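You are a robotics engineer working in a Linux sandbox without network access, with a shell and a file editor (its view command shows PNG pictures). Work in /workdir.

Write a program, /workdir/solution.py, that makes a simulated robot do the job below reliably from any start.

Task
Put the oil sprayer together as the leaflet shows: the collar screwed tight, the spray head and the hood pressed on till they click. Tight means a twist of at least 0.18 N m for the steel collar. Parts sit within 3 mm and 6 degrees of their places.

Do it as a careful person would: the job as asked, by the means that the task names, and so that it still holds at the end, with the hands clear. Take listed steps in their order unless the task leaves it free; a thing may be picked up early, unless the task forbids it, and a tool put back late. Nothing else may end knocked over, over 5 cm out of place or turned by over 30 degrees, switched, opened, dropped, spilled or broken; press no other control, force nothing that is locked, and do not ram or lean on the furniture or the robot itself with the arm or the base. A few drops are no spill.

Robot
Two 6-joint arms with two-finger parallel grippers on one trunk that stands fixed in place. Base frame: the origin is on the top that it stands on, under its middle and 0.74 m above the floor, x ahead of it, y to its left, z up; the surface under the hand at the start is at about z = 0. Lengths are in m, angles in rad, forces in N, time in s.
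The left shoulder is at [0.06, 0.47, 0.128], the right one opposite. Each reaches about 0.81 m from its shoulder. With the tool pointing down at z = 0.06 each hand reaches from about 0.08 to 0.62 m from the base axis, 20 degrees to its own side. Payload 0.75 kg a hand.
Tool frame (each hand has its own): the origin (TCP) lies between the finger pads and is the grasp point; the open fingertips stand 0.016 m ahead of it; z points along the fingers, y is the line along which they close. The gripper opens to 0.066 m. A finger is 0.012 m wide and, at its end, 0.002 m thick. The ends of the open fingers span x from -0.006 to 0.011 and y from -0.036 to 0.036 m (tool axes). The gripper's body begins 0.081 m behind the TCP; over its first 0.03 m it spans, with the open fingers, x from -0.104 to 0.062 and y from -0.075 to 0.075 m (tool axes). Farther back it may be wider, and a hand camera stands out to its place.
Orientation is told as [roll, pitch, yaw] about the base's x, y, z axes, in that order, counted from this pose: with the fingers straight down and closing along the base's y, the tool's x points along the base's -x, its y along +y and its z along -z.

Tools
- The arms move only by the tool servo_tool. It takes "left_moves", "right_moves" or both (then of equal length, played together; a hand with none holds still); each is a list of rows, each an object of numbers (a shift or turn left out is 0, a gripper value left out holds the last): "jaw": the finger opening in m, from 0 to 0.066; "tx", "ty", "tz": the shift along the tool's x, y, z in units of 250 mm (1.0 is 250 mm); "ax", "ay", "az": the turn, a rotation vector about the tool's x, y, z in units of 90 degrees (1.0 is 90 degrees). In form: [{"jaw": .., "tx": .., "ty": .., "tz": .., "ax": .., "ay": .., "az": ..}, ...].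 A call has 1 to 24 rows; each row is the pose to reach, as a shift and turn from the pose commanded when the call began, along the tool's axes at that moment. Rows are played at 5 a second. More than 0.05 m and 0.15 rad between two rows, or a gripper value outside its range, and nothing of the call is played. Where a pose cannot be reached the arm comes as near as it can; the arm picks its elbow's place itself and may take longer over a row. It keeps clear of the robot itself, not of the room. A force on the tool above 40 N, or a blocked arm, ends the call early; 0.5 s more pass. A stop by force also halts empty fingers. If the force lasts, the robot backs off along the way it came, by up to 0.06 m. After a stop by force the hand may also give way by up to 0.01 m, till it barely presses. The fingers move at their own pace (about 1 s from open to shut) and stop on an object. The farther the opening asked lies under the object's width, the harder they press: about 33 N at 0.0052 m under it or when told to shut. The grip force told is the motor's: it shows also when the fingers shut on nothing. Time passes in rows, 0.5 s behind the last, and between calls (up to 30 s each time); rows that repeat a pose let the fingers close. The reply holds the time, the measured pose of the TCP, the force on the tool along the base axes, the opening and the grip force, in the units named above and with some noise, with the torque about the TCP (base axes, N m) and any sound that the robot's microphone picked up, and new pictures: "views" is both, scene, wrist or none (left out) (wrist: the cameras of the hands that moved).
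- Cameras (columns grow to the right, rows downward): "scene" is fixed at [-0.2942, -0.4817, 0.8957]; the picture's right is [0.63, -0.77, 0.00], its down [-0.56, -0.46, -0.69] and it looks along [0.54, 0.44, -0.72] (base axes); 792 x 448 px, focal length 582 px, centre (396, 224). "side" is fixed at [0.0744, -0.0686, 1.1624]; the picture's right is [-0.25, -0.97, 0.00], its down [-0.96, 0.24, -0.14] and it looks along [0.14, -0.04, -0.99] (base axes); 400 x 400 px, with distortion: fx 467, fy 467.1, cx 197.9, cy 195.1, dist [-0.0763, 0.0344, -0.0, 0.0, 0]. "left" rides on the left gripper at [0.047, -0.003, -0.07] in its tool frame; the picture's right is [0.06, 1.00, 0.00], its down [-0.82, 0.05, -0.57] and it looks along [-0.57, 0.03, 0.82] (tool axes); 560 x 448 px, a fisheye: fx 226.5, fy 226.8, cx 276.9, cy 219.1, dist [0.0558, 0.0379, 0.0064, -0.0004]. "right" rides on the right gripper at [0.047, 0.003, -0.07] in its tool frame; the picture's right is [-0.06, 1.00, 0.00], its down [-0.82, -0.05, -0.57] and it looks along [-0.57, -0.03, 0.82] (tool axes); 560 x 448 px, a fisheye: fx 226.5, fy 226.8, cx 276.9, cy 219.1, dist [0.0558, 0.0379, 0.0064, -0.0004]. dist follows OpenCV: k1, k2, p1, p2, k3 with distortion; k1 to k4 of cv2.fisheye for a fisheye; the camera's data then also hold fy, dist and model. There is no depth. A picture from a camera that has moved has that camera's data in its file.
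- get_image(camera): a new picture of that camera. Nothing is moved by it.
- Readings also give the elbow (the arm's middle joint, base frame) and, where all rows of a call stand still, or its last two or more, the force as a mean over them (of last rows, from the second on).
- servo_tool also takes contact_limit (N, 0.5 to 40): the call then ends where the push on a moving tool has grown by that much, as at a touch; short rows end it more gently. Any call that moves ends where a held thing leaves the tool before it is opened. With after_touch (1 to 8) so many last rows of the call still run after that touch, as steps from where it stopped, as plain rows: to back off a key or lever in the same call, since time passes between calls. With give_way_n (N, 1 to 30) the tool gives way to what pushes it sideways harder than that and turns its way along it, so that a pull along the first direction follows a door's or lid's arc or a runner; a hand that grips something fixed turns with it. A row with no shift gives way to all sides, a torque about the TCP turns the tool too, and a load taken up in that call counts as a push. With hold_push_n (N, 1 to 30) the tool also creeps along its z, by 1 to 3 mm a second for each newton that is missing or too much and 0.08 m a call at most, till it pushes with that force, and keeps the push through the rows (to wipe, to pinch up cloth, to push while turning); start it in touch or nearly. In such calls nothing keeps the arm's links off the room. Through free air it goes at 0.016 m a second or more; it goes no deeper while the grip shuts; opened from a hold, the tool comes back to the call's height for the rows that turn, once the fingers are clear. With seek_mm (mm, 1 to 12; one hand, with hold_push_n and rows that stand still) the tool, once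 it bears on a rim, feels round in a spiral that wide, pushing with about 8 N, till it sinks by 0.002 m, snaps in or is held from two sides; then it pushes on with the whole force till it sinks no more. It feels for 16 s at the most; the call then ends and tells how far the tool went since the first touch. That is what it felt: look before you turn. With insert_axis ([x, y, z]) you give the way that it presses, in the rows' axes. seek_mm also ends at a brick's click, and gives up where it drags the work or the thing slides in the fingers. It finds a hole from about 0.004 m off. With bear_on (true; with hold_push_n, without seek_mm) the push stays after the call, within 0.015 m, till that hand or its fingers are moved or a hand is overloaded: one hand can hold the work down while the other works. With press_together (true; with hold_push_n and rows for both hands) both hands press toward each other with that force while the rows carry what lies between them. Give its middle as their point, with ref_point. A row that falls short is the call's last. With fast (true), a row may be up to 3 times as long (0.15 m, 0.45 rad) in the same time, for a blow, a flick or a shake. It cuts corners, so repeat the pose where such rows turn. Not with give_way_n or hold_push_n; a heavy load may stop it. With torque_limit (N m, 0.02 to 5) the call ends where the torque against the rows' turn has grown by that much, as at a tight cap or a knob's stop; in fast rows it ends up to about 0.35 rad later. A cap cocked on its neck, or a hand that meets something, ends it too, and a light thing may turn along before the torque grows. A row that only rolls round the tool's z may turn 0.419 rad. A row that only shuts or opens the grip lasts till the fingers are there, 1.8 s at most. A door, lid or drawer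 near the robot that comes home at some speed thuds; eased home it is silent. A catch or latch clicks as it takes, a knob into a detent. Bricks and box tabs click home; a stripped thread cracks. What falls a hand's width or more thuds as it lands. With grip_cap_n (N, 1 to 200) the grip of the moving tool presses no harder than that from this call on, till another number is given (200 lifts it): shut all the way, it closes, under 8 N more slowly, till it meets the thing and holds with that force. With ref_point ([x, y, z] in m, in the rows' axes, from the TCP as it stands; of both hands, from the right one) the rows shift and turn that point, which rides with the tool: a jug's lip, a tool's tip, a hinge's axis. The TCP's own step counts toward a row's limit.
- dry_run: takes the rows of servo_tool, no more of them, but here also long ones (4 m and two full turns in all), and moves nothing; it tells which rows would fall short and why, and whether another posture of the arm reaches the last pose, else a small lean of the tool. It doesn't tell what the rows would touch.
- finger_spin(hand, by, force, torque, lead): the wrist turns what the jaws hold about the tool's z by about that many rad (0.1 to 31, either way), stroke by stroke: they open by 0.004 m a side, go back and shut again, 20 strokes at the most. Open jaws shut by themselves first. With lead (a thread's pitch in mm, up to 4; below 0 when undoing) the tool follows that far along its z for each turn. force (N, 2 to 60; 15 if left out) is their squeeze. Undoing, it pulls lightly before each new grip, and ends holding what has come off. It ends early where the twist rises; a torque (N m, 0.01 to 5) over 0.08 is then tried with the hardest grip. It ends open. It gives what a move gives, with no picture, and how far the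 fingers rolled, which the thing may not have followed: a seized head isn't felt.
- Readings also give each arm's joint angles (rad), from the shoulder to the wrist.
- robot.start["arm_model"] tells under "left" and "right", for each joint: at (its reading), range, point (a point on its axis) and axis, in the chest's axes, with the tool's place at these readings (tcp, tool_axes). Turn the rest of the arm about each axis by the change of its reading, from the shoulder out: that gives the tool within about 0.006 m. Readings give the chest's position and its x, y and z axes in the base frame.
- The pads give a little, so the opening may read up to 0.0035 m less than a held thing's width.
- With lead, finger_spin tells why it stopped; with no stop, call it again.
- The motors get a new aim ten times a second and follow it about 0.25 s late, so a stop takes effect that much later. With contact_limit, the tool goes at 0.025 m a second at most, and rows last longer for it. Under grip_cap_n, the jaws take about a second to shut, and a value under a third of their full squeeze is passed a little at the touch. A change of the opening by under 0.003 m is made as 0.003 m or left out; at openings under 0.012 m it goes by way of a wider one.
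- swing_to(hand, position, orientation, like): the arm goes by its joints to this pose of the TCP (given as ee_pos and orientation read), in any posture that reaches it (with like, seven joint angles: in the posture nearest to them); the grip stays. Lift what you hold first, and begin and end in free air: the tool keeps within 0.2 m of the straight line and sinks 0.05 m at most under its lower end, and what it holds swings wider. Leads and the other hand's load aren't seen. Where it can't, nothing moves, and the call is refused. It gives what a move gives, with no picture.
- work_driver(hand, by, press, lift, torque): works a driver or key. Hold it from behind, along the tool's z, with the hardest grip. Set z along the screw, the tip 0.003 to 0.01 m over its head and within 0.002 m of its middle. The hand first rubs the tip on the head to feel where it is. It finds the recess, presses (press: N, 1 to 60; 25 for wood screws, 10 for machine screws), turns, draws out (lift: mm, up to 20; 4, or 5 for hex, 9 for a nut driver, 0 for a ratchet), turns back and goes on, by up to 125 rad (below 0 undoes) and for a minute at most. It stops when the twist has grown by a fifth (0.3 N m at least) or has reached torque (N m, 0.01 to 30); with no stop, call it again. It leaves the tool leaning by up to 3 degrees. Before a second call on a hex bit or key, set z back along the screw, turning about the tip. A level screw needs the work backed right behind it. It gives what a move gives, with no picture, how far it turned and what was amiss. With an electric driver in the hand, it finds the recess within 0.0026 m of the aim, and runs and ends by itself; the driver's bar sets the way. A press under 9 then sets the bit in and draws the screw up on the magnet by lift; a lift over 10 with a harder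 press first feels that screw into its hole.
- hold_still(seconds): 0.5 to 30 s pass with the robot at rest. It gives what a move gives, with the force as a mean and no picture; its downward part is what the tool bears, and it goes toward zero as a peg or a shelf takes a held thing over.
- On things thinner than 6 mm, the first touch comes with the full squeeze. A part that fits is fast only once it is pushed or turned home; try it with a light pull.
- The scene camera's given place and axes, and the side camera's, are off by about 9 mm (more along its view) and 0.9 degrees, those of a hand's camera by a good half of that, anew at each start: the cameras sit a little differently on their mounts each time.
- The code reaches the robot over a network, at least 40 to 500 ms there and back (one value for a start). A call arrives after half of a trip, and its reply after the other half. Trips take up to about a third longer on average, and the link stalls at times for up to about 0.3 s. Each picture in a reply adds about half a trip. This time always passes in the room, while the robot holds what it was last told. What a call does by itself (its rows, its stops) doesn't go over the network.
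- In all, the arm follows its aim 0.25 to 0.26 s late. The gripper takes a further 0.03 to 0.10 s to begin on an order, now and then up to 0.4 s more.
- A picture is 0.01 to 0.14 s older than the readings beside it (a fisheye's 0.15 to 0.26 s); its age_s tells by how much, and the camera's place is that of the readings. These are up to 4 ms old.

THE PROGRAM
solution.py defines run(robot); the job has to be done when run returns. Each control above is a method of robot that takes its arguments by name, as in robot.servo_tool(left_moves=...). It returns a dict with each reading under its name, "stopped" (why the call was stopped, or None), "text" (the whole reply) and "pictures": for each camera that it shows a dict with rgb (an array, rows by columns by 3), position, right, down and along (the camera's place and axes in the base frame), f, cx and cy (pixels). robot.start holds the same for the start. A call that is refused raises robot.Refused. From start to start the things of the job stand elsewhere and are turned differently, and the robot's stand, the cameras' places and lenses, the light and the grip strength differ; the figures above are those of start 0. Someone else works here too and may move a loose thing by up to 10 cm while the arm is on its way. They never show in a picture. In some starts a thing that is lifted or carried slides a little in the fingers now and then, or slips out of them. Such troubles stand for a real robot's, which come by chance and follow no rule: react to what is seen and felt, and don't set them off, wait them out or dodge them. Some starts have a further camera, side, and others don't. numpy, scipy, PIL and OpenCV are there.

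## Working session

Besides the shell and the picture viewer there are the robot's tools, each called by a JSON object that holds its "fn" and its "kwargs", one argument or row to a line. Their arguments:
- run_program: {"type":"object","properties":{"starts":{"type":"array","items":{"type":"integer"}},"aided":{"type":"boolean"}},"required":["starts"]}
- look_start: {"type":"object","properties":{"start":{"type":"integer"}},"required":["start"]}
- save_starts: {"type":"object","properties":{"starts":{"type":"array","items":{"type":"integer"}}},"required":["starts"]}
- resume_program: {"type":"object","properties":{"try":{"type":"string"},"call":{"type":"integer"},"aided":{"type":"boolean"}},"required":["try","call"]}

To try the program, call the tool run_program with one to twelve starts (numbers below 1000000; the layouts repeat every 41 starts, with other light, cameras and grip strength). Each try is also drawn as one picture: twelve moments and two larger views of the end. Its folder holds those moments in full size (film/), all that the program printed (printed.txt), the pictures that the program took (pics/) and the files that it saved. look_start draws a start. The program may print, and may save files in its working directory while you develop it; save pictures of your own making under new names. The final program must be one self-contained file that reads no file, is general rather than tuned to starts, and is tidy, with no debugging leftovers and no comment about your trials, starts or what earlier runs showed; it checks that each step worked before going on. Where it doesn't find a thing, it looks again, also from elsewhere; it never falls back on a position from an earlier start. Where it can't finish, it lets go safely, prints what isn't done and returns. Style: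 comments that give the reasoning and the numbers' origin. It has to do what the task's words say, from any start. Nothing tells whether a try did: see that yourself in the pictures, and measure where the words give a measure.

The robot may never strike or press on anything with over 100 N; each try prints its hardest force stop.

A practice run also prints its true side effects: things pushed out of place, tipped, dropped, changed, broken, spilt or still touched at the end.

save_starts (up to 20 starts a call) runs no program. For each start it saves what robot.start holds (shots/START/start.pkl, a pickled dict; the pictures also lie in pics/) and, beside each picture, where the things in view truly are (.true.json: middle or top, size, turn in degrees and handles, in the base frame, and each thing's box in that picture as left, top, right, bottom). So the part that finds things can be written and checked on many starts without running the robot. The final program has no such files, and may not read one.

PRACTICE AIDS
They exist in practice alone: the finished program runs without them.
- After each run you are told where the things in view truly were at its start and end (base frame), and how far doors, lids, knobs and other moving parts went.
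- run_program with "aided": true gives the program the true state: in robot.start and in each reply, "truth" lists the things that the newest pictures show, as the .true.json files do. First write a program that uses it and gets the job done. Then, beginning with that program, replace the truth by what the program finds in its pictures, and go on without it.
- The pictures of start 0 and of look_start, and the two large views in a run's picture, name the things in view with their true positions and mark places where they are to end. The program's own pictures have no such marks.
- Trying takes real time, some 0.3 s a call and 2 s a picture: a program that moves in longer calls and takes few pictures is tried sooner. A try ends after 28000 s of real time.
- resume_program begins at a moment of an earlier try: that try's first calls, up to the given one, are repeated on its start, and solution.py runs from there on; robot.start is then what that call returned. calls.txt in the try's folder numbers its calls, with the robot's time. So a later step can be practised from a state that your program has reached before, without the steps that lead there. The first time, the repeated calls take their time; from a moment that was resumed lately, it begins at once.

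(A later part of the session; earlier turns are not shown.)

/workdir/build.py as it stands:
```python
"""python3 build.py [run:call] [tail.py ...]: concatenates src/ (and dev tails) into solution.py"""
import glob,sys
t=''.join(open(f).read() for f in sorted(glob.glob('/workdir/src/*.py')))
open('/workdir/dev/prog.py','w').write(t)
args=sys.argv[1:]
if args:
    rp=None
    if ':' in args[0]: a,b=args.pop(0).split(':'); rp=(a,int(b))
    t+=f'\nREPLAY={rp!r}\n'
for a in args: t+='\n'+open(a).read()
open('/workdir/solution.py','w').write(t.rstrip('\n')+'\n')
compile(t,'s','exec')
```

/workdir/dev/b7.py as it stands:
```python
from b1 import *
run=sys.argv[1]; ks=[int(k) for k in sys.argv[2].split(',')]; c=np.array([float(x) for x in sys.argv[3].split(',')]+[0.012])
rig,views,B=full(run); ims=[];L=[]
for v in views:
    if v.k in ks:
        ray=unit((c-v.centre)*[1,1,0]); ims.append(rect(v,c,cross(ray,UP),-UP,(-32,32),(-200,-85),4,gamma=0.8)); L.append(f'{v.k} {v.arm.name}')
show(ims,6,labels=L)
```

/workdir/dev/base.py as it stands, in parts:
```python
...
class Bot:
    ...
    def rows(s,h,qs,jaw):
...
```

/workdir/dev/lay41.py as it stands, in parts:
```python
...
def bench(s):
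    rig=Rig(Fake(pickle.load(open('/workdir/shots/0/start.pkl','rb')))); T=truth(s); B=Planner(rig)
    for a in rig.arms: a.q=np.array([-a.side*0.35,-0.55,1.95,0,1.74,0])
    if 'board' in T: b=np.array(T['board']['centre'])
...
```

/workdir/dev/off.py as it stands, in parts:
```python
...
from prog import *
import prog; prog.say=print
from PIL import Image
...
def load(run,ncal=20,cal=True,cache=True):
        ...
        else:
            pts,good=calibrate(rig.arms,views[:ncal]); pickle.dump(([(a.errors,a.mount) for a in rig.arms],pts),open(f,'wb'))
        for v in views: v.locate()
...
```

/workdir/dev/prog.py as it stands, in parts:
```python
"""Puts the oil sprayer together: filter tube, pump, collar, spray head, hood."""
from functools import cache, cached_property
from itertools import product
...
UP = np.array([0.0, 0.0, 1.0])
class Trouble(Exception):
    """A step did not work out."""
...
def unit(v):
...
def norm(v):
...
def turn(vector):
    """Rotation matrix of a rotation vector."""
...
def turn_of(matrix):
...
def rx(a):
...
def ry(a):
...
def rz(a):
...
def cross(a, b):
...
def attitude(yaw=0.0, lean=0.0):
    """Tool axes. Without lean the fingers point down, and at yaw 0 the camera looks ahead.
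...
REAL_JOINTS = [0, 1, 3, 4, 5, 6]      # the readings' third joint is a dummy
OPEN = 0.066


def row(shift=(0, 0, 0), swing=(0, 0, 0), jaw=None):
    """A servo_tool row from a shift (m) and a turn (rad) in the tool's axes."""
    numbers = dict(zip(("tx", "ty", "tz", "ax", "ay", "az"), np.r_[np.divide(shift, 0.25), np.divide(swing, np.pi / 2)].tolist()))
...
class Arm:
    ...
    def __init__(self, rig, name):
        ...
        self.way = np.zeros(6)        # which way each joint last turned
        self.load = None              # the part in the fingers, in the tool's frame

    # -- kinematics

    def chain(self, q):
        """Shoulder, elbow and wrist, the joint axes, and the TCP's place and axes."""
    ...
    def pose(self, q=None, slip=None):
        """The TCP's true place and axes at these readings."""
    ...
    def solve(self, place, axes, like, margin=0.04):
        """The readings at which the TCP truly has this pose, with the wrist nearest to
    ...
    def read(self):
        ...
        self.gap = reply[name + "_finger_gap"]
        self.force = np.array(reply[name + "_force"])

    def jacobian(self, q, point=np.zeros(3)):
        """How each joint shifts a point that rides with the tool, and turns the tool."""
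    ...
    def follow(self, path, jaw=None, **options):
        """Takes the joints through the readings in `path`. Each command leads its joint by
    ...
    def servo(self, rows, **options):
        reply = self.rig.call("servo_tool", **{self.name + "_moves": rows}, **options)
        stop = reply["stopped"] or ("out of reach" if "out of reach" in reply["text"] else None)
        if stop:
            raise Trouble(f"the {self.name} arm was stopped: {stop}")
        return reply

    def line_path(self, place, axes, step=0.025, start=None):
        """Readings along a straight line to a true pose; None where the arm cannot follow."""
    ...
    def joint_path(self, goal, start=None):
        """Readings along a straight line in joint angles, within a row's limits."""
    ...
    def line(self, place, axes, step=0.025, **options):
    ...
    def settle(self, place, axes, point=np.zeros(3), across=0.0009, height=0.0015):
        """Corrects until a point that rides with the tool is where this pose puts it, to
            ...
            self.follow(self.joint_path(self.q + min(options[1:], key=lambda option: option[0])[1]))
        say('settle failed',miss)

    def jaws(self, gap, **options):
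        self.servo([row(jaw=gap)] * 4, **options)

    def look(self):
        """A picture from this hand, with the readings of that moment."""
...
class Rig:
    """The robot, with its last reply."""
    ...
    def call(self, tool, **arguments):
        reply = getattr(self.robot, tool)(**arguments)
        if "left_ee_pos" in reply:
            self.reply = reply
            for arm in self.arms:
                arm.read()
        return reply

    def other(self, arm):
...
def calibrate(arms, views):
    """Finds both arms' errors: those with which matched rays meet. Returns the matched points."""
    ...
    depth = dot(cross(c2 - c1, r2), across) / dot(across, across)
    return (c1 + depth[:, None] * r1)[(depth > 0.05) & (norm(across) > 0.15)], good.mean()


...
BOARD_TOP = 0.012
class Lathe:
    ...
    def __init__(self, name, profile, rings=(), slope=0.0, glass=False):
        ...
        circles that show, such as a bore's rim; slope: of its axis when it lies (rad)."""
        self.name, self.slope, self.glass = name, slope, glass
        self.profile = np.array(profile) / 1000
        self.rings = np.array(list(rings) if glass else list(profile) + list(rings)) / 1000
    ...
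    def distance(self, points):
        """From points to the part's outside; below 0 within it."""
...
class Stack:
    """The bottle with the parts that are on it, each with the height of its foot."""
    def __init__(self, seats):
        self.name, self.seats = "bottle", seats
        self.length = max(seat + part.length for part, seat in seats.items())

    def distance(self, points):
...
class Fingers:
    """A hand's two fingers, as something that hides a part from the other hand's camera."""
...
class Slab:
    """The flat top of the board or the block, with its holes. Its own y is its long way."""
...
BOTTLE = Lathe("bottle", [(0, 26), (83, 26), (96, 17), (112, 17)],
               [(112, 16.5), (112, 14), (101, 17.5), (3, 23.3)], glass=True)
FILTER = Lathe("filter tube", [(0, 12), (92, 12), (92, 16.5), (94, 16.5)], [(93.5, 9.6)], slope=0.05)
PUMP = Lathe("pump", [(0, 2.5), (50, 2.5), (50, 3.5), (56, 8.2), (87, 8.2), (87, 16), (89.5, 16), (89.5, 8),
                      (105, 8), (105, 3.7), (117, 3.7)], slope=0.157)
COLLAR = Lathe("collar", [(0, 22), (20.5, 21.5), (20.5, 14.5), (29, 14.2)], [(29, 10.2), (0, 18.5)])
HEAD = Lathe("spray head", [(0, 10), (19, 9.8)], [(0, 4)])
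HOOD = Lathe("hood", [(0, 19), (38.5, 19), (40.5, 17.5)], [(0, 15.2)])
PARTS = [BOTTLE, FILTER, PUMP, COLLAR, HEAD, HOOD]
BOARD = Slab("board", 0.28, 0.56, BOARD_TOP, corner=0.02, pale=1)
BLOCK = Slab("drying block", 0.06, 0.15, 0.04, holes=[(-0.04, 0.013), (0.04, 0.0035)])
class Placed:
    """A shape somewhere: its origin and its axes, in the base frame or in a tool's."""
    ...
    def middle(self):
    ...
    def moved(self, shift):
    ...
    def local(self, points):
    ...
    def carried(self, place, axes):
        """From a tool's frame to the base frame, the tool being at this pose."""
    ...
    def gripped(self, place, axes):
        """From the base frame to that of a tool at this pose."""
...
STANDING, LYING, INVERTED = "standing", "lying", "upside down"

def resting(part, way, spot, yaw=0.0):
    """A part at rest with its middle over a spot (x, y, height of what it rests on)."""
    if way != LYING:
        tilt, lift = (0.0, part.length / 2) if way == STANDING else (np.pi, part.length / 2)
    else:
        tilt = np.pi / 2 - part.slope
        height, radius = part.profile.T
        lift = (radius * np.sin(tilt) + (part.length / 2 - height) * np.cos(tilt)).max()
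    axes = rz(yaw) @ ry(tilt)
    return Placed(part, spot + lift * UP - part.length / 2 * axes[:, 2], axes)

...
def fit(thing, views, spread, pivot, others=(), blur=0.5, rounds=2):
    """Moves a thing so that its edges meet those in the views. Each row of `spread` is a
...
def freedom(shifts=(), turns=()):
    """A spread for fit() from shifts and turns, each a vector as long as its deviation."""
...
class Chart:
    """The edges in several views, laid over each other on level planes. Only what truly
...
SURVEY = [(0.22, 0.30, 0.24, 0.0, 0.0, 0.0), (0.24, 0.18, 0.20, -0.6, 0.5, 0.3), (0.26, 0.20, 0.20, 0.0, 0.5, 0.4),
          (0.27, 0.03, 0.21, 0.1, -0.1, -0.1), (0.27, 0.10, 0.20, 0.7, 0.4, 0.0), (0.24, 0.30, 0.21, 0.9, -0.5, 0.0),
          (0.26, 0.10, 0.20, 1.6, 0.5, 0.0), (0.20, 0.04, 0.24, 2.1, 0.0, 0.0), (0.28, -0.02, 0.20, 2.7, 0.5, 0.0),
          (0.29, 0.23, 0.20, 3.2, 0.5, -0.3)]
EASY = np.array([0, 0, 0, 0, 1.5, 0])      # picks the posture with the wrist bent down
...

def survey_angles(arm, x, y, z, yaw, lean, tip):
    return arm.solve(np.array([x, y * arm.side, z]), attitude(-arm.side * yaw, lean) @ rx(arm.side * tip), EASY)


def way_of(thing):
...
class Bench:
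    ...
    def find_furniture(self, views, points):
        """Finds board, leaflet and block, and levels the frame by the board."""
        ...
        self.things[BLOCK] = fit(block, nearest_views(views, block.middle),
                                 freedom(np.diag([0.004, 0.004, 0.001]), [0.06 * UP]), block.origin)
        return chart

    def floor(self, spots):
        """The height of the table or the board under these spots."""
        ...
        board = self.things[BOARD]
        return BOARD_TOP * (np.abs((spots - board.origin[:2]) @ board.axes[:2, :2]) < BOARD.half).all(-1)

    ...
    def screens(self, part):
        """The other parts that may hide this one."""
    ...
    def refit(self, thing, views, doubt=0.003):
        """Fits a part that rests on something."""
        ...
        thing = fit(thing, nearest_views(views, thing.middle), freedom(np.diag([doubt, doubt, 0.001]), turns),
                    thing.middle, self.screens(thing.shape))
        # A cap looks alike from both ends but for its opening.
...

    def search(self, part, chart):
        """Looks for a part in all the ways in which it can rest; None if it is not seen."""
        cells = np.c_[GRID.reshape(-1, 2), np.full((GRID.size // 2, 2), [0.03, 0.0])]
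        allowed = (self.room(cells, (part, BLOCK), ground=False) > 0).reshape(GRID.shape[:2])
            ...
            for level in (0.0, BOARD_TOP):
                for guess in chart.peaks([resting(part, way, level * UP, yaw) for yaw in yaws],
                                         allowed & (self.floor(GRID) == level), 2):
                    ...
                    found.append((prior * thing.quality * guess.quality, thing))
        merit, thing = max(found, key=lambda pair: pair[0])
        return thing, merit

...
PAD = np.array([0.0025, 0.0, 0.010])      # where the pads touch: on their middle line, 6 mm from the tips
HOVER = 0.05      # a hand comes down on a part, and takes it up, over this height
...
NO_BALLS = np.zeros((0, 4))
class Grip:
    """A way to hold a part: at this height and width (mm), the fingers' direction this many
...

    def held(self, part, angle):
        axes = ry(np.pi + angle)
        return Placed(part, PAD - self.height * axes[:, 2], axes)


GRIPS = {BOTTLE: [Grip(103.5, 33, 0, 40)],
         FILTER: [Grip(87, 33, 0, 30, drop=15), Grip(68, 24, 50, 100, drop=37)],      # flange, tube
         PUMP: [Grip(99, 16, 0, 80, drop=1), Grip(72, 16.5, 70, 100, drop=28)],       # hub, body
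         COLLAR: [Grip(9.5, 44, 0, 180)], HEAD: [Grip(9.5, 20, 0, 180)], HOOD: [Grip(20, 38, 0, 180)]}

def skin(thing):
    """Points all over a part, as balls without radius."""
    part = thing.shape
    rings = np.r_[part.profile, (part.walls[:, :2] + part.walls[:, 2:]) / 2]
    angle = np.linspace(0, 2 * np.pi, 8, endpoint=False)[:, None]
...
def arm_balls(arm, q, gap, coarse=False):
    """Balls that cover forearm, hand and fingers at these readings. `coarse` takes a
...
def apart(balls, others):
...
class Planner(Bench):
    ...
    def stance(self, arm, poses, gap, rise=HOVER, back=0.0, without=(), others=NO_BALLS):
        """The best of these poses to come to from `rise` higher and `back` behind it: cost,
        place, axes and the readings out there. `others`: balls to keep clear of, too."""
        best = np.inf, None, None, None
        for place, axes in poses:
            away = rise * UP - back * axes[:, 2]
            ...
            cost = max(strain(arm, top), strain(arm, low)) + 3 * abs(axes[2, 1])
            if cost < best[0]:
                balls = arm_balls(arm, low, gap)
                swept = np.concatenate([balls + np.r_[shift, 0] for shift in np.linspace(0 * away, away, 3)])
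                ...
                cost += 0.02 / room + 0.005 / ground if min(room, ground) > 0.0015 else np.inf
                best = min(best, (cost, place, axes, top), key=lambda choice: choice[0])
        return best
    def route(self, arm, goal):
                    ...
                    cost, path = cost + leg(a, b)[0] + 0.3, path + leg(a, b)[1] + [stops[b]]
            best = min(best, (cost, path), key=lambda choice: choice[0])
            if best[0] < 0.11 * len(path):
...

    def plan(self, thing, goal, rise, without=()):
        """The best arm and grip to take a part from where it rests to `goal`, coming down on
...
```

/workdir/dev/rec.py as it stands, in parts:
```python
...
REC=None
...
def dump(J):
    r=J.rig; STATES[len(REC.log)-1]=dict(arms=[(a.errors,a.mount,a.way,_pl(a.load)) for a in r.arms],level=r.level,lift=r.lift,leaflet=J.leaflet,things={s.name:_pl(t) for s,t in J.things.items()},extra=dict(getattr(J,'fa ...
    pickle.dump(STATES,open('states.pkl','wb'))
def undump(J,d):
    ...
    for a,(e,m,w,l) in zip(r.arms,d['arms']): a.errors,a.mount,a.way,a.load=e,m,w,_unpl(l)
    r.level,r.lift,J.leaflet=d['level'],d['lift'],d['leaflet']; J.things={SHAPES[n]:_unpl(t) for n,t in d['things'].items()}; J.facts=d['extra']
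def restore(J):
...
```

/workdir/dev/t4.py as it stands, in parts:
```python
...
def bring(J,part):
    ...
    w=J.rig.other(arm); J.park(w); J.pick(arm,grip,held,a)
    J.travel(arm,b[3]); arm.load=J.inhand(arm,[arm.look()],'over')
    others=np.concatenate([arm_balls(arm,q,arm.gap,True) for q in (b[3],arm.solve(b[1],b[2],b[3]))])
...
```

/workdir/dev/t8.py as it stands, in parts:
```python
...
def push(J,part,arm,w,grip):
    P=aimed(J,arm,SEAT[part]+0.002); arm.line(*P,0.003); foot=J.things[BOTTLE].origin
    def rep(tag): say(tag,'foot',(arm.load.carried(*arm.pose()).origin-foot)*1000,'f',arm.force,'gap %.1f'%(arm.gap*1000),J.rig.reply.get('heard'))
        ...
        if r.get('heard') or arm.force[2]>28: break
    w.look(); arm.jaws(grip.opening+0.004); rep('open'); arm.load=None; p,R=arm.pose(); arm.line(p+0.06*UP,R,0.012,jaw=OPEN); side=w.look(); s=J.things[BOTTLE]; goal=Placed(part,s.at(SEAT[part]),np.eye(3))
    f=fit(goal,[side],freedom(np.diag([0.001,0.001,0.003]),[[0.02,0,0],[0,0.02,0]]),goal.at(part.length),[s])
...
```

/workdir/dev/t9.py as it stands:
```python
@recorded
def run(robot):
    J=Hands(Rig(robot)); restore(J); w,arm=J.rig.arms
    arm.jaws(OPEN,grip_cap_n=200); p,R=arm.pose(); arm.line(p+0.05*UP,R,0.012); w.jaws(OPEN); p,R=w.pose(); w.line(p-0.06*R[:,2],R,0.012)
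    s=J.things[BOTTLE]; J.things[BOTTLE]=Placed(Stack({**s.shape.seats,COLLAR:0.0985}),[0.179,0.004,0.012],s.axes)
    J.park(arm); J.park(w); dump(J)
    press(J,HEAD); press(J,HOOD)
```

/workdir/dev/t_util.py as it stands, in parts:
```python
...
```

View /workdir/v.png

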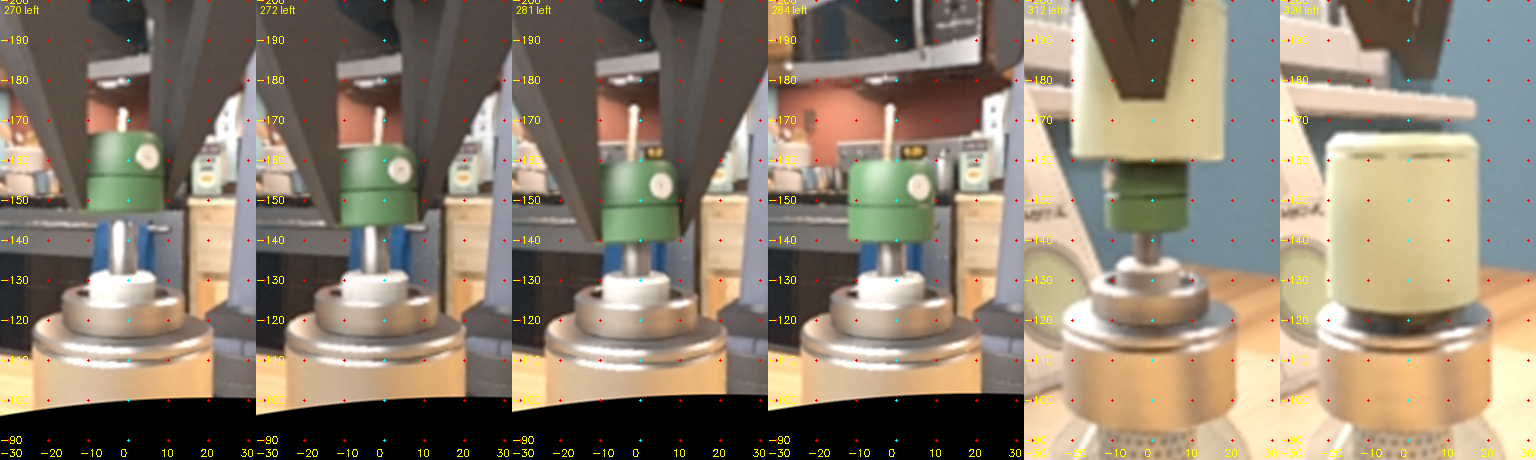

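```bash
cd /workdir && python3 - <<'E'
t=open('dev/t8.py').read()
a=t.index("    P=aimed(J,arm,SEAT[part]+0.002)"); b=t.index("    w.look(); arm.jaws(grip.opening+0.004)")
t=t[:a]+'''    P=aimed(J,arm,{HEAD:0.142,HOOD:0.124}[part]); arm.line(*P,0.003); foot=J.things[BOTTLE].origin
    def rep(tag): say(tag,'foot',(arm.load.carried(*arm.pose()).origin-foot)*1000,'f',arm.force,'gap %.1f'%(arm.gap*1000),J.rig.reply.get('heard'))
    rep('near'); w.look()
    for F in (12,18,24,30,30):
        p,R=arm.pose(); q=arm.solve(p-0.01*UP,R,arm.q); a,A=arm.chain(arm.q)[3:]; b,B=arm.chain(q)[3:]
        r=J.rig.call('servo_tool',**{arm.name+'_moves':[row()]*10},hold_push_n=F,insert_axis=unit(A.T@(b-a)).tolist()); rep('push %d'%F)
        if r.get('heard'): break
'''+t[b:]
open('dev/t8.py','w').write(t)
open('dev/t9.py','w').write('''
@recorded
def run(robot):
    J=Hands(Rig(robot)); restore(J); w,arm=J.rig.arms
    push(J,HEAD,arm,w,GRIPS[HEAD][0]); press(J,HOOD)
''')
t=open('dev/t4.py').read(); t=t.replace("; arm.load=J.inhand(arm,[arm.look()],'over')",""); open('dev/t4.py','w').write(t)
E
python3 build.py 018_start0:270 dev/rec.py dev/t_util.py dev/t4.py dev/t8.py dev/t9.py
```

```text
(no output)
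```

{"fn": "resume_program", "kwargs": {
  "try": "018_start0",
  "call": 270
}}

```text
start 0: the program ran to its end; ended at 710 s after 6 calls; force stops 0; side effects: none; picture: runs/019_start0/film.png
truly, at the start (base frame, m): glass sprayer bottle middle [0.216, -0.158, 0.068], turned 66.0 degrees; steel filter tube middle [0.287, 0.172, 0.059], turned 145.0 degrees; white spray pump middle [0.287, -0.007, 0.023], turned 102.0 degrees; steel collar middle [0.342, 0.096, 0.027], turned 8.0 degrees; green spray head middle [0.154, -0.223, 0.022], turned 167.0 degrees; pale green hood middle [0.3, -0.129, 0.032], turned 102.0 degrees; drying block middle [0.243, 0.13, 0.032], turned -89.0 degrees
truly, at the end (base frame, m): glass sprayer bottle middle [0.178, 0.005, 0.068], turned 81.0 degrees; steel filter tube middle [0.179, 0.005, 0.079], turned 170.0 degrees; white spray pump middle [0.178, 0.006, 0.098], turned 153.0 degrees; steel collar middle [0.178, 0.005, 0.125], turned 151.0 degrees; green spray head middle [0.178, 0.005, 0.157], turned 152.0 degrees; pale green hood middle [0.3, -0.129, 0.032], turned 102.0 degrees; small maple board middle [0.246, -0.034, 0.006], turned -89.0 degrees; drying block middle [0.244, 0.13, 0.032], turned -89.0 degrees; oil sprayer leaflet middle [0.507, -0.062, 0.133], turned -90.0 degrees
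EXC ^^^^
  File "solution.py", line 267, in jaws
    self.servo([row(jaw=gap)] * 4, **options)
    ~~~~~~~~~~^^^^^^^^^^^^^^^^^^^^^^^^^^^^^^^
  File "solution.py", line 215, in servo
    raise Trouble(f"the {self.name} arm was stopped: {stop}")
<run_path>.Trouble: the right arm was stopped: out of reach
```

```bash
cd /workdir && cat runs/019_start0/out.txt | cut -c1-320
```

```text
[271] near foot [  0.5767   0.6557 143.5431] f [ 1.6  4.4 -0.6] gap 19.3 None
[273] push 12 foot [  0.9271   1.9145 139.9796] f [ 2.5 11.8 18.1] gap 19.3 None
[274]    #274 servo_tool stopped=None  {'heard': 'snap'}
[274] push 18 foot [  1.4371   2.7894 135.3785] f [ 1.5  9.5 25.3] gap 19.3 snap
[276]    #276 servo_tool stopped=None  {'right hand out of reach, approached as far as the arm can': "row 1 (row 1: the arm can't take that pose from this posture; short by 0.0 m and 0.052 rad)"}
[276] Traceback (most recent call last):
  File "solution.py", line 1200, in run
    try: fn(REC)
         ~~^^^^^
  File "solution.py", line 1307, in run
    push(J,HEAD,arm,w,GRIPS[HEAD][0]); press(J,HOOD)
    ~~~~^^^^^^^^^^^^^^^^^^^^^^^^^^^^^
  File "solution.py", line 1297, in push
    w.look(); arm.jaws(grip.opening+0.004); rep('open'); arm.load=None; p,R=arm.pose(); arm.line(p+0.06*UP,R,0.012,jaw=OPEN); side=w.look(); s=J.things[BOTTLE]; goal=Placed(part,s.at(SEAT[part]),np.eye(3))
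              ~~~~~~~~^^^^^^^^^^^^^^^^^^^^
  File "solution.py", line 267, in jaws
    self.servo([row(jaw=gap)] * 4, **options)
    ~~~~~~~~~~^^^^^^^^^^^^^^^^^^^^^^^^^^^^^^^
  File "solution.py", line 215, in servo
    raise Trouble(f"the {self.name} arm was stopped: {stop}")
<run_path>.Trouble: the right arm was stopped: out of reach

[276] real time 19
```

```bash
cd /workdir/dev && python3 - <<'E'
import pickle
log=pickle.load(open('../runs/019_start0/log.pkl','rb'))
for k in range(270,277):
    n,kw,r=log[k]; print(k,{a:b for a,b in kw.items() if 'moves' not in a},r['time_s'],r['right_ee_pos'],r['right_orientation'],r['right_joint angles'],r['right_force'],r['right_wrist_torque'],r['right_finger_gap'])
print(log[274][2]['text'][-700:]); print(log[276][2]['text'][-500:])
E
python3 b7.py 019_start0 270,272,275 0.1805,0.002
```

```text
270 {'views': 'wrist'} 696.6 [0.1744, 0.0121, 0.1757] [0.016, -0.056, 0.753] [1.346, 0.452, 0.0, 1.107, -0.017, 1.529, 0.592] [-0.7, -6.2, -5.5] [0.37, -0.01, -0.02] 0.0193
271 {} 698.6 [0.1752, 0.0124, 0.1723] [0.031, -0.087, 0.752] [1.346, 0.426, 0.0, 1.164, -0.023, 1.463, 0.592] [1.6, 4.4, -0.6] [0.28, -0.01, 0.03] 0.0193
272 {'views': 'wrist'} 699.7 [0.1752, 0.0123, 0.1724] [0.031, -0.087, 0.752] [1.346, 0.424, 0.0, 1.164, -0.023, 1.463, 0.592] [1.3, 7.0, 1.3] [0.18, -0.02, -0.02] 0.0193
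273 {'hold_push_n': 12, 'insert_axis': [0.08634746321775624, -0.033786136522229324, 0.9956920268711585]} 702.9 [0.1754, 0.013, 0.169] [0.051, -0.115, 0.752] [1.346, 0.403, 0.0, 1.213, -0.023, 1.403, 0.592] [2.5, 11.8, 18.1] [-0.48, 0.23, -0.01] 0.0193
274 {'hold_push_n': 18, 'insert_axis': [0.11404140932837745, -0.0533408906399417, 0.9920429961166728]} 705.9 [0.1758, 0.0135, 0.1646] [0.063, -0.134, 0.744] [1.346, 0.387, 0.0, 1.253, -0.024, 1.354, 0.6] [1.5, 9.5, 25.3] [-0.54, 0.26, 0.01] 0.0193
275 {'views': 'wrist'} 707.0 [0.1757, 0.0134, 0.1646] [0.063, -0.136, 0.744] [1.346, 0.387, 0.0, 1.255, -0.024, 1.353, 0.6] [2.5, 9.0, 24.0] [-0.48, 0.28, 0.05] 0.0193
276 {} 709.6 [0.1749, 0.0134, 0.1649] [0.067, -0.135, 0.744] [1.346, 0.386, 0.0, 1.255, -0.021, 1.353, 0.6] [0.5, 2.7, 1.4] [-0.05, -0.1, 0.01] 0.0424
.04, 0.01, -0.04]
left_finger_gap: 0.066
left_grasp_force: 0.0
left_joint angles: [0.817, 0.639, 0.0, 1.33, 1.248, 1.864, -2.019]
left_elbow: [0.2149, 0.3048, 0.3331]
right_ee_pos: [0.1758, 0.0135, 0.1646]
right_orientation: [0.063, -0.134, 0.744]
right_force: [1.5, 9.5, 25.3]
right_mean force: [2.22, 9.74, 21.59]
right_wrist_torque: [-0.54, 0.26, 0.01]
right_finger_gap: 0.0193
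right_grasp_force: 32.9
right_joint angles: [1.346, 0.387, 0.0, 1.253, -0.024, 1.354, 0.6]
right_elbow: [0.0981, -0.3061, 0.383]
right joints allow a turn about the tool's z of: [2.443, -3.665]
chest position: [-0.0002, -0.0001, 0.1281]
chest axes: [[1.0, 0.0, 0.0001], [0.0, 1.0, 0.0], [-0.0001, 0.0, 1.0]]
heard: snap
que: [-0.05, -0.1, 0.01]
right_finger_gap: 0.0424
right_grasp_force: 0.1
right_joint angles: [1.346, 0.386, 0.0, 1.255, -0.021, 1.353, 0.6]
right_elbow: [0.0981, -0.3061, 0.383]
right hand out of reach, approached as far as the arm can: row 1 (row 1: the arm can't take that pose from this posture; short by 0.0 m and 0.052 rad)
right joints allow a turn about the tool's z of: [2.443, -3.665]
chest position: [-0.0002, -0.0001, 0.1281]
chest axes: [[1.0, 0.0, 0.0], [0.0, 1.0, 0.0], [0.0, 0.0, 1.0]]
```

View /workdir/v.png

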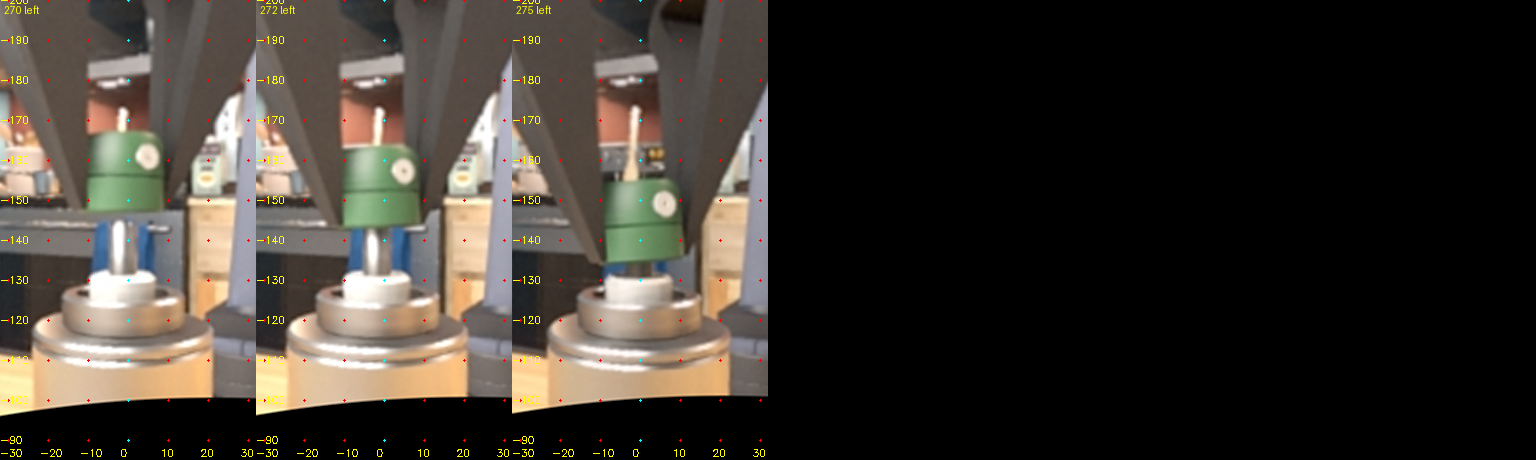

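```bash
cd /workdir && cat > dev/t9.py <<'E'
@recorded
def run(robot):
    J=Hands(Rig(robot)); restore(J); w,arm=J.rig.arms; arm.load=None
    def rep(tag,r): say(tag,r.get('right_ee_pos'),r.get('right_orientation'),r.get('right_joint angles'),[l for l in r['text'].split('\n') if not l.startswith(('left','right_','chest','time'))])
    rep('dry',J.rig.call('dry_run',right_moves=[row()]))
    rep('still',J.rig.call('servo_tool',right_moves=[row()]*3))
    say('apart',apart(arm_balls(arm,arm.q,arm.gap,True),arm_balls(w,w.q,w.gap,True)))
    p,R=w.pose()
    for k in range(3):
        p,R=w.pose(); path=w.line_path(p-0.03*R[:,2],R); a,A=w.chain(w.q)[3:]; b,B=w.chain(path[-1])[3:]
        rep('w back',J.rig.call('servo_tool',left_moves=[row(A.T@(b-a),turn_of(A.T@B))]*2))
        rep('still',J.rig.call('servo_tool',right_moves=[row()]*3))
    for k in range(3): rep('up',J.rig.call('servo_tool',right_moves=[row((0,0,-0.015))]*2))
E
python3 build.py 019_start0:276 dev/rec.py dev/t_util.py dev/t4.py dev/t8.py dev/t9.py; cp runs/018_start0/states.pkl runs/019_start0/; python3 - <<'E'
import pickle
S=pickle.load(open('/workdir/runs/019_start0/states.pkl','rb')); pickle.dump({k:v for k,v in S.items() if k<=270},open('/workdir/runs/019_start0/states.pkl','wb'))
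E
```

```text
(no output)
```

{"fn": "resume_program", "kwargs": {
  "try": "019_start0",
  "call": 276
}}

```text
start 0: the program ran to its end; ended at 725 s after 11 calls; force stops 0; side effects: none; picture: runs/020_start0/film.png
truly, at the start (base frame, m): glass sprayer bottle middle [0.216, -0.158, 0.068], turned 66.0 degrees; steel filter tube middle [0.287, 0.172, 0.059], turned 145.0 degrees; white spray pump middle [0.287, -0.007, 0.023], turned 102.0 degrees; steel collar middle [0.342, 0.096, 0.027], turned 8.0 degrees; green spray head middle [0.154, -0.223, 0.022], turned 167.0 degrees; pale green hood middle [0.3, -0.129, 0.032], turned 102.0 degrees; drying block middle [0.243, 0.13, 0.032], turned -89.0 degrees
truly, at the end (base frame, m): glass sprayer bottle middle [0.178, 0.005, 0.068], turned 81.0 degrees; steel filter tube middle [0.179, 0.005, 0.079], turned 170.0 degrees; white spray pump middle [0.178, 0.006, 0.098], turned 153.0 degrees; steel collar middle [0.178, 0.005, 0.125], turned 151.0 degrees; green spray head middle [0.178, 0.005, 0.157], turned 152.0 degrees; pale green hood middle [0.3, -0.129, 0.032], turned 102.0 degrees; small maple board middle [0.246, -0.034, 0.006], turned -89.0 degrees; drying block middle [0.244, 0.13, 0.032], turned -89.0 degrees; oil sprayer leaflet middle [0.507, -0.062, 0.133], turned -90.0 degrees
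```

```bash
cd /workdir && grep -v "#" runs/020_start0/out.txt | cut -c1-420
```

```text
[277] dry None None None ['every row is in reach']
[278] still [0.175, 0.0134, 0.1649] [0.066, -0.134, 0.744] [1.346, 0.386, 0.0, 1.255, -0.021, 1.353, 0.6] ["right joints allow a turn about the tool's z of: [2.443, -3.665]"]
[278] apart 0.010282581724847095
[279] w back [0.175, 0.0133, 0.1648] [0.067, -0.134, 0.742] [1.346, 0.386, 0.0, 1.255, -0.021, 1.353, 0.6] []
[280] still [0.1751, 0.0133, 0.1648] [0.067, -0.134, 0.742] [1.346, 0.386, 0.0, 1.255, -0.021, 1.353, 0.6] ["right joints allow a turn about the tool's z of: [2.443, -3.665]"]
[281] w back [0.1751, 0.0133, 0.1648] [0.067, -0.134, 0.742] [1.346, 0.386, 0.0, 1.255, -0.021, 1.353, 0.6] []
[282] still [0.1752, 0.0132, 0.1648] [0.067, -0.134, 0.742] [1.346, 0.386, 0.0, 1.255, -0.021, 1.353, 0.6] ["right joints allow a turn about the tool's z of: [2.443, -3.665]"]
[283] w back [0.1752, 0.0132, 0.1648] [0.067, -0.134, 0.742] [1.346, 0.386, 0.0, 1.255, -0.021, 1.353, 0.6] []
[284] still [0.1752, 0.0132, 0.1648] [0.067, -0.134, 0.742] [1.344, 0.386, 0.0, 1.255, -0.021, 1.353, 0.6] ["right joints allow a turn about the tool's z of: [2.443, -3.665]"]
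[285] up [0.1748, 0.0101, 0.1495] [0.061, -0.126, 0.743] [1.344, 0.386, 0.0, 1.306, -0.021, 1.311, 0.6] ["right joints allow a turn about the tool's z of: [2.443, -3.665]"]
[286] up [0.1738, 0.0069, 0.1553] [0.051, -0.11, 0.744] [1.346, 0.386, 0.0, 1.285, -0.021, 1.353, 0.6] ["right joints allow a turn about the tool's z of: [2.443, -3.665]"]
[287] up [0.173, 0.0042, 0.1702] [0.049, -0.11, 0.744] [1.346, 0.372, 0.0, 1.255, -0.021, 1.396, 0.6] ["right joints allow a turn about the tool's z of: [2.443, -3.665]"]
[287] real time 7
```

```bash
cd /workdir && python3 - <<'E'
t=open('dev/t8.py').read()
a=t.index("    P=aimed(J,arm,{HEAD"); b=t.index("    w.look(); arm.jaws(grip.opening+0.004)")
t=t[:a]+'''    P=aimed(J,arm,{HEAD:0.143,HOOD:0.124}[part]); arm.line(*P,0.003); foot=J.things[BOTTLE].origin
    def rep(tag): say(tag,'foot',(arm.load.carried(*arm.pose()).origin-foot)*1000,'z',arm.pose()[1][:,2],'f',arm.force,'gap %.1f'%(arm.gap*1000),J.rig.reply.get('heard'))
    rep('near'); w.look(); q0=arm.q
    travel=arm.solve(*aimed(J,arm,SEAT[part]),arm.q)-arm.q
    for F in (12,18,24,30):
        lead=np.array([0.003,0.003,0.003,0.006,0.006,0.006])*(arm.jacobian(arm.q)[:3].T@(-F*UP))
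        s=np.linspace(0.1,1,10)
        arm.follow([arm.q+k*(travel+lead) for k in s]+[arm.q+travel+lead]*5+[arm.q+travel+k*lead for k in (0.75,0.5,0.25,0.0)]); rep('push %d'%F); travel=0*travel
        if J.rig.reply.get('heard'): break
'''+t[b:]
t=t.replace("arm.line(p+0.06*UP,R,0.012,jaw=OPEN);","arm.line(p+0.06*UP,R,0.012,jaw=OPEN); say('up',(arm.pose()[0]-p)*1000);")
open('dev/t8.py','w').write(t)
open('dev/t9.py','w').write('''
@recorded
def run(robot):
    J=Hands(Rig(robot)); restore(J); w,arm=J.rig.arms
    push(J,HEAD,arm,w,GRIPS[HEAD][0]); press(J,HOOD)
''')
E
python3 build.py 018_start0:270 dev/rec.py dev/t_util.py dev/t4.py dev/t8.py dev/t9.py
```

```text
(no output)
```

{"fn": "resume_program", "kwargs": {
  "try": "018_start0",
  "call": 270
}}

```text
start 0: the program ran to its end; ended at 827 s after 47 calls; force stops 0; side effects: none; picture: runs/021_start0/film.png
truly, at the start (base frame, m): glass sprayer bottle middle [0.216, -0.158, 0.068], turned 66.0 degrees; steel filter tube middle [0.287, 0.172, 0.059], turned 145.0 degrees; white spray pump middle [0.287, -0.007, 0.023], turned 102.0 degrees; steel collar middle [0.342, 0.096, 0.027], turned 8.0 degrees; green spray head middle [0.154, -0.223, 0.022], turned 167.0 degrees; pale green hood middle [0.3, -0.129, 0.032], turned 102.0 degrees; drying block middle [0.243, 0.13, 0.032], turned -89.0 degrees
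truly, at the end (base frame, m): glass sprayer bottle middle [0.179, 0.005, 0.068], turned 81.0 degrees; steel filter tube middle [0.18, 0.005, 0.079], turned 171.0 degrees; steel collar middle [0.179, 0.005, 0.125], turned 151.0 degrees; pale green hood middle [0.179, 0.005, 0.152], turned 73.0 degrees; drying block middle [0.243, 0.13, 0.032], turned -89.0 degrees
```

```bash
cd /workdir && cat runs/021_start0/out.txt | cut -c1-260
```

```text
[271] near foot [  0.6336   0.4276 143.748 ] z [ 0.0313  0.0494 -0.9983] f [ 2.1 10.9  2.5] gap 19.3 None
[273]    #273 servo_tool stopped=None  {'heard': 'snap'}
[273] push 12 foot [  1.0262   0.7586 137.4484] z [ 0.0367  0.0493 -0.9981] f [ 3.3 11.3  1.9] gap 19.3 snap
[275] open foot [  0.8611   0.3583 136.9741] z [ 0.0378  0.0477 -0.9981] f [2.1 4.8 0.7] gap 42.4 None
[276] up [ 0.1921 -0.1053 61.1208]
[277] seated q 0.18 [ 0.5596  0.6699 -0.5082] [-0.002  -0.0198  0.9998]
[281] mount hood 0.9285632282409237 right 0.02 [ 0.  0. -1.]
[284] pick hood q 0.37 [-1.2914 -0.0176  0.902 ] standing
[286] pick hood q 0.37 [ 0.0461  0.0399 -0.3917] standing
[289] at right p [ 301.6877 -131.5074   42.5941] z [ 0.0052 -0.0003 -1.    ] gap 55.9 f [-0.4  0.7 -2.9] grip 0.1
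[290] gripped right p [ 301.7905 -131.518    42.7876] z [ 0.0052 -0.0002 -1.    ] gap 36.2 f [1.4 1.  0.1] grip 33.0
[291] inhand gripped q 0.39 [ 0.215   0.4415 -0.3307] turn [ 0.053  -0.1028  0.    ]
[293] inhand lifted q 0.34 [-0.1242 -0.0103  0.0439] turn [-0.4777 -0.2532 -0.    ]
[294] lookouts 4.2 5.4
[301] two stack q 0.15 [1.9032 2.7632 2.2763] held q 0.26 [-0.2165 -1.2128  1.0917] foot [ -2.2901  -2.3933 165.5958] tilt [1.4405 0.4157]
[306] aimed stack q 0.15 [ 0.0745 -0.1195  0.3204] held q 0.37 [0.1603 0.1583 0.4173] foot [ -0.3161  -0.3384 158.0765] tilt [-1.0772 -0.5811]
[307] near foot [ -0.1165   1.7547 123.3418] z [ 0.017   0.0015 -0.9999] f [ 2.8 10.1  3.4] gap 36.0 None
[309]    #309 servo_tool stopped=None  {'heard': 'snap'}
[309] push 12 foot [ -0.0331   0.1262 119.8006] z [ 0.0174 -0.006  -0.9998] f [ 4.8 15.4  6.1] gap 36.0 snap
[311] open foot [ -0.3301  -0.0648 119.8045] z [ 0.0174 -0.006  -0.9998] f [2.3 7.2 0.6] gap 60.0 None
[312] up [ 0.4173 -0.5295 61.922 ]
[313] seated q 0.20 [-1.412  -0.1888  1.0081] [-0.0127  0.0246  0.9996]
[317] real time 100
```

```bash
cd /workdir && cp -r src /tmp/src_old && python3 - <<'E'
def sub(p,old,new):
    t=open(p).read(); assert old in t,(p,old); open(p,'w').write(t.replace(old,new))
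# head
sub('src/00_head.py',"from functools import","from collections import namedtuple\nfrom functools import")
# arm
p='src/10_arm.py'
sub(p,'''OPEN = 0.066
''','''OPEN = 0.066
# How far each joint yields to a torque (rad per N m). Shoulder and elbow are measured, by
# pushing down with 22 N; the wrist's motors are half as strong.
YIELD = np.array([0.003, 0.003, 0.003, 0.006, 0.006, 0.006])
''')
sub(p,'''        self.load = None              # the part in the fingers, in the tool's frame
''','''        self.load = None              # the part in the fingers, in the tool's frame
        self.way_out = None           # while it is down among things: the pose it came from
''')
sub(p,'''        self.force = np.array(reply[name + "_force"])
''','''        self.force = np.array(reply[name + "_force"]) #dev
        self.twist = reply[name + "_wrist_torque"][2]
''')
sub(p,'''        reply = self.rig.call("servo_tool", **{self.name + "_moves": rows}, **options)
        stop = reply["stopped"] or ("out of reach" if "out of reach" in reply["text"] else None)
        if stop:
            raise Trouble(f"the {self.name} arm was stopped: {stop}")
        return reply
''','''        """Plays rows. Any stop is trouble, but for one on a torque limit that was asked for."""
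        reply = self.rig.call("servo_tool", **{self.name + "_moves": rows}, **options)
        stop = reply["stopped"] or ("out of reach" if "out of reach" in reply["text"] else "")
        if stop and not ("torque_limit" in options and "torque" in stop):
            raise Trouble(f"the {self.name} arm was stopped: {stop}")
        return reply
''')
sub(p,"        say('settle failed',miss)\n","        say('settle failed',miss/weights*1000) #dev\n")
sub(p,'''    def jaws(self, gap, **options):
        self.servo([row(jaw=gap)] * 4, **options)
''','''    def press(self, goal, force):
        """Goes to the readings `goal` and bears down there. The arm yields a mm per newton,
        so each joint is led by what it will yield; that keeps the tool from tilting. The
        push is taken back in the same call. Returns what was heard."""
        lead = YIELD * (self.jacobian(self.q)[:3].T @ (-force * UP))
        path = [self.q + share * (goal + lead - self.q) for share in np.linspace(0.1, 1, 10)]
        self.follow(path + [goal + share * lead for share in (1, 1, 1, 1, 1, 0.75, 0.5, 0.25, 0)])
        return self.rig.reply.get("heard") or ""

    def jaws(self, gap, force=200):
        self.servo([row(jaw=gap)] * 4, grip_cap_n=force)

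    def holds(self, width):
        """The pads give, so the opening reads up to 3.5 mm less than the width held."""
        return -0.005 < self.gap - width < 0.002
''')
sub(p,'''        reply = getattr(self.robot, tool)(**arguments)
        if "left_ee_pos" in reply:
            self.reply = reply
            for arm in self.arms:
                arm.read()
        return reply
''','''        try:
            self.reply = getattr(self.robot, tool)(**arguments)
        except self.robot.Refused as refusal:
            raise Trouble(f"a call was refused: {refusal}") from None
        for arm in self.arms:
            arm.read()
        return self.reply
''')
# shapes
p='src/30_shapes.py'
sub(p,"        self.name, self.slope, self.glass = name, slope, glass\n","        self.part, self.name, self.slope, self.glass = self, name, slope, glass\n")
sub(p,'''        self.name, self.seats = "bottle", seats
''','''        self.part, self.name, self.seats = BOTTLE, BOTTLE.name, {BOTTLE: 0.0, **seats}
''')
sub(p,"for part, seat in seats.items())","for part, seat in self.seats.items())")
sub(p,'''def resting(part, way, spot, yaw=0.0):
    """A part at rest with its middle over a spot (x, y, height of what it rests on)."""
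    if way != LYING:
        tilt, lift = (0.0, part.length / 2) if way == STANDING else (np.pi, part.length / 2)
    else:
        tilt = np.pi / 2 - part.slope
        height, radius = part.profile.T
        lift = (radius * np.sin(tilt) + (part.length / 2 - height) * np.cos(tilt)).max()
    axes = rz(yaw) @ ry(tilt)
    return Placed(part, spot + lift * UP - part.length / 2 * axes[:, 2], axes)''','''def resting(shape, way, spot, yaw=0.0):
    """A shape at rest with its middle over a spot (x, y, height of what it rests on)."""
    tilt, lift = 0.0 if way == STANDING else np.pi, shape.length / 2
    if way == LYING:
        tilt = np.pi / 2 - shape.part.slope
        height, radius = shape.part.profile.T
        lift = (radius * np.sin(tilt) + (shape.length / 2 - height) * np.cos(tilt)).max()
    axes = rz(yaw) @ ry(tilt)
    return Placed(shape, spot + lift * UP - shape.length / 2 * axes[:, 2], axes)''')
sub(p,'''BOARD = Slab(''','''# Heights of a part's foot over the bottle's foot, from side views: where it first can touch
# what is there, where it comes to rest by its weight, and where it is home.
ENTRY = {FILTER: 0.112, PUMP: 0.114, COLLAR: 0.144, HEAD: 0.144, HOOD: 0.155}
REST = {FILTER: 0.02, PUMP: 0.027, COLLAR: 0.1045, HEAD: 0.143, HOOD: 0.124}
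HOME = {FILTER: 0.02, PUMP: 0.027, COLLAR: 0.0985, HEAD: 0.1355, HOOD: 0.1195}
BOARD = Slab(''')
# bench
p='src/50_bench.py'
sub(p,'''def survey_angles(arm, x, y, z, yaw, lean, tip):
    return arm.solve(np.array([x, y * arm.side, z]), attitude(-arm.side * yaw, lean) @ rx(arm.side * tip), EASY)
''','''def survey_angles(arm, shift):
    """The readings for the survey's poses, each moved by `shift`."""
    angles = [arm.solve(np.array([x, y * arm.side, z]) + shift, attitude(-arm.side * yaw, lean) @ rx(arm.side * tip), EASY)
              for x, y, z, yaw, lean, tip in SURVEY]
    return [q for q in angles if q is not None]
''')
sub(p,"thing.middle, self.screens(thing.shape))","thing.middle, self.screens(thing.shape.part))")
sub(p,'''    def search(self, part, chart):
        """Looks for a part in all the ways in which it can rest; None if it is not seen."""
''','''    def search(self, shape, chart):
        """The best match for a shape in all the ways in which it can rest, and its merit."""
        part = shape.part
''')
sub(p,"[resting(part, way, level * UP, yaw)","[resting(shape, way, level * UP, yaw)")
sub(p,"        merit, thing = max(found, key=lambda pair: pair[0])\n        return thing, merit","        merit, thing = max(found, key=lambda pair: pair[0], default=(0.0, None))\n        return thing, merit")
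# plan
p='src/60_plan.py'; t=open(p).read()
t=t.replace('''GRIPS = {BOTTLE: [Grip(103.5, 33, 0, 40)],
''','''GRIPS = {BOTTLE: [Grip(103.5, 34, 0, 90), Grip(73, 52, 0, 90)],                      # neck, body
''').replace('''    def held(self, part, angle):
        axes = ry(np.pi + angle)
        return Placed(part, PAD''','''    def held(self, shape, angle):
        axes = ry(np.pi + angle)
        return Placed(shape, PAD''')
t=t.replace("    part = thing.shape\n    rings","    part = thing.shape.part\n    rings")
t=t.replace('''

def skin(''','''
# A pose with the readings from which the hand comes to it; a way to carry a part from one
# stance to another; and who turns the collar while who holds the bottle.
Stance = namedtuple("Stance", "cost place axes above", defaults=(np.inf, None, None, None))
Carry = namedtuple("Carry", "cost arm grip held take put", defaults=(np.inf,) + (None,) * 5)
Screwing = namedtuple("Screwing", "cost arm turn hold")
STROKE = 2.4      # rad; short enough for the turning hand's box to stay away from the holding hand
COLLAR_GRIP = 0.0135      # high on the collar's 20.5 mm band, which keeps the two hands apart


def cheapest(choices):
    return min(choices, key=lambda choice: choice[0])


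def skin(''')
t=t.replace('''        """The best of these poses to come to from `rise` higher and `back` behind it: cost,
        place, axes and the readings out there. `others`: balls to keep clear of, too."""
        best = np.inf, None, None, None
''','''        """The best of these poses to come to from `rise` higher and `back` behind it.
        `without`: parts that do not count as in the way; `others`: balls that do."""
        best = Stance()
''').replace("            if cost < best[0]:\n                balls","            if cost < best.cost:\n                balls")
t=t.replace("best = min(best, (cost, place, axes, top), key=lambda choice: choice[0])","best = cheapest([best, Stance(cost, place, axes, top)])")
t=t.replace("best = min(best, (cost, path), key=lambda choice: choice[0])","best = cheapest([best, (cost, path)])")
t=t[:t.index('    def plan(self')]+'''    def carry(self, thing, goal, mounting=False):
        """The best arm and grip to take a part from where it rests to `goal`."""
        part, best = thing.shape.part, Carry()
        # Once the collar is on, it covers the bottle's neck.
        grips = GRIPS[part][1:] if part is BOTTLE and COLLAR in thing.shape.seats else GRIPS[part]
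        for arm, (grip, angle) in product(self.rig.arms, [(grip, angle) for grip in grips for angle in grip.angles]):
            # A cap is pressed on from above: a leaning wrist would have to bear the push.
            if mounting and part in (HEAD, HOOD) and abs(angle) > 0.55:
                continue
            held, drop = grip.held(thing.shape, angle), grip.drop * mounting
            ends = [(thing, HOVER, [part]), (goal, HOVER, [part])]
            if mounting:
                ends[1] = goal.moved(drop * UP), ENTRY[part] + 0.012 - REST[part] - drop, [part, BOTTLE]
            cost, stances = 50 * drop, []
            for at, rise, without in ends:
                # Those poses count whose fingers point at most level, and the steeper the better.
                poses = [pose for pose in tool_poses(at, held) if pose[1][2, 2] < 0.1 and abs(pose[1][2, 1]) < 0.3]
                if poses and cost < best.cost:
                    stances.append(self.stance(arm, poses, grip.opening, rise, without=without))
                    cost += stances[-1].cost + 2 * (1 + max(pose[1][2, 2] for pose in poses))
            if len(stances) == 2 and cost < best.cost:
                best = Carry(cost, arm, grip, held, *stances)
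        return best

    def mounting(self, thing):
        """The best way to take a part straight onto the bottle."""
        goal = self.things[BOTTLE].origin + REST[thing.shape] * UP
        return self.carry(thing, Placed(thing.shape, goal, np.eye(3)), True)

    def detour(self, part):
        """The best way to set a part down so that it is easier to mount, and what that costs
        in all. A hand turns a part by a quarter at most, so one that is upside down is laid
        on its side first, and stood up in a second go."""
        thing, choices = self.things[part], []
        ways = {INVERTED: [LYING], STANDING: [STANDING], LYING: [LYING] if part is PUMP else [STANDING]}[way_of(thing)]
        for spot, way in product(self.free_spots(part, max(part.length / 2, part.radius), 3), ways):
            for yaw in np.arange(0, 2 * np.pi, np.pi / 4) if way == LYING else [0.0]:
                goal = resting(part, way, spot, yaw)
                carry = self.carry(thing, goal)
                if carry.arm:
                    on = self.carry(goal, resting(part, STANDING, spot)) if way_of(thing) == INVERTED else self.mounting(goal)
                    choices.append((carry.cost + min(on.cost, 20), carry))
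        return cheapest(choices + [(np.inf, Carry())])

    def free_spots(self, part, size, count):
        """Spots on the board, 4 cm or more apart, that both hands reach with ease and that
        leave room round something of this radius; the best come first."""
        spots = np.array([(x, y, BOARD_TOP) for x in np.arange(0.14, 0.34, 0.01) for y in np.arange(-0.2, 0.201, 0.01)])
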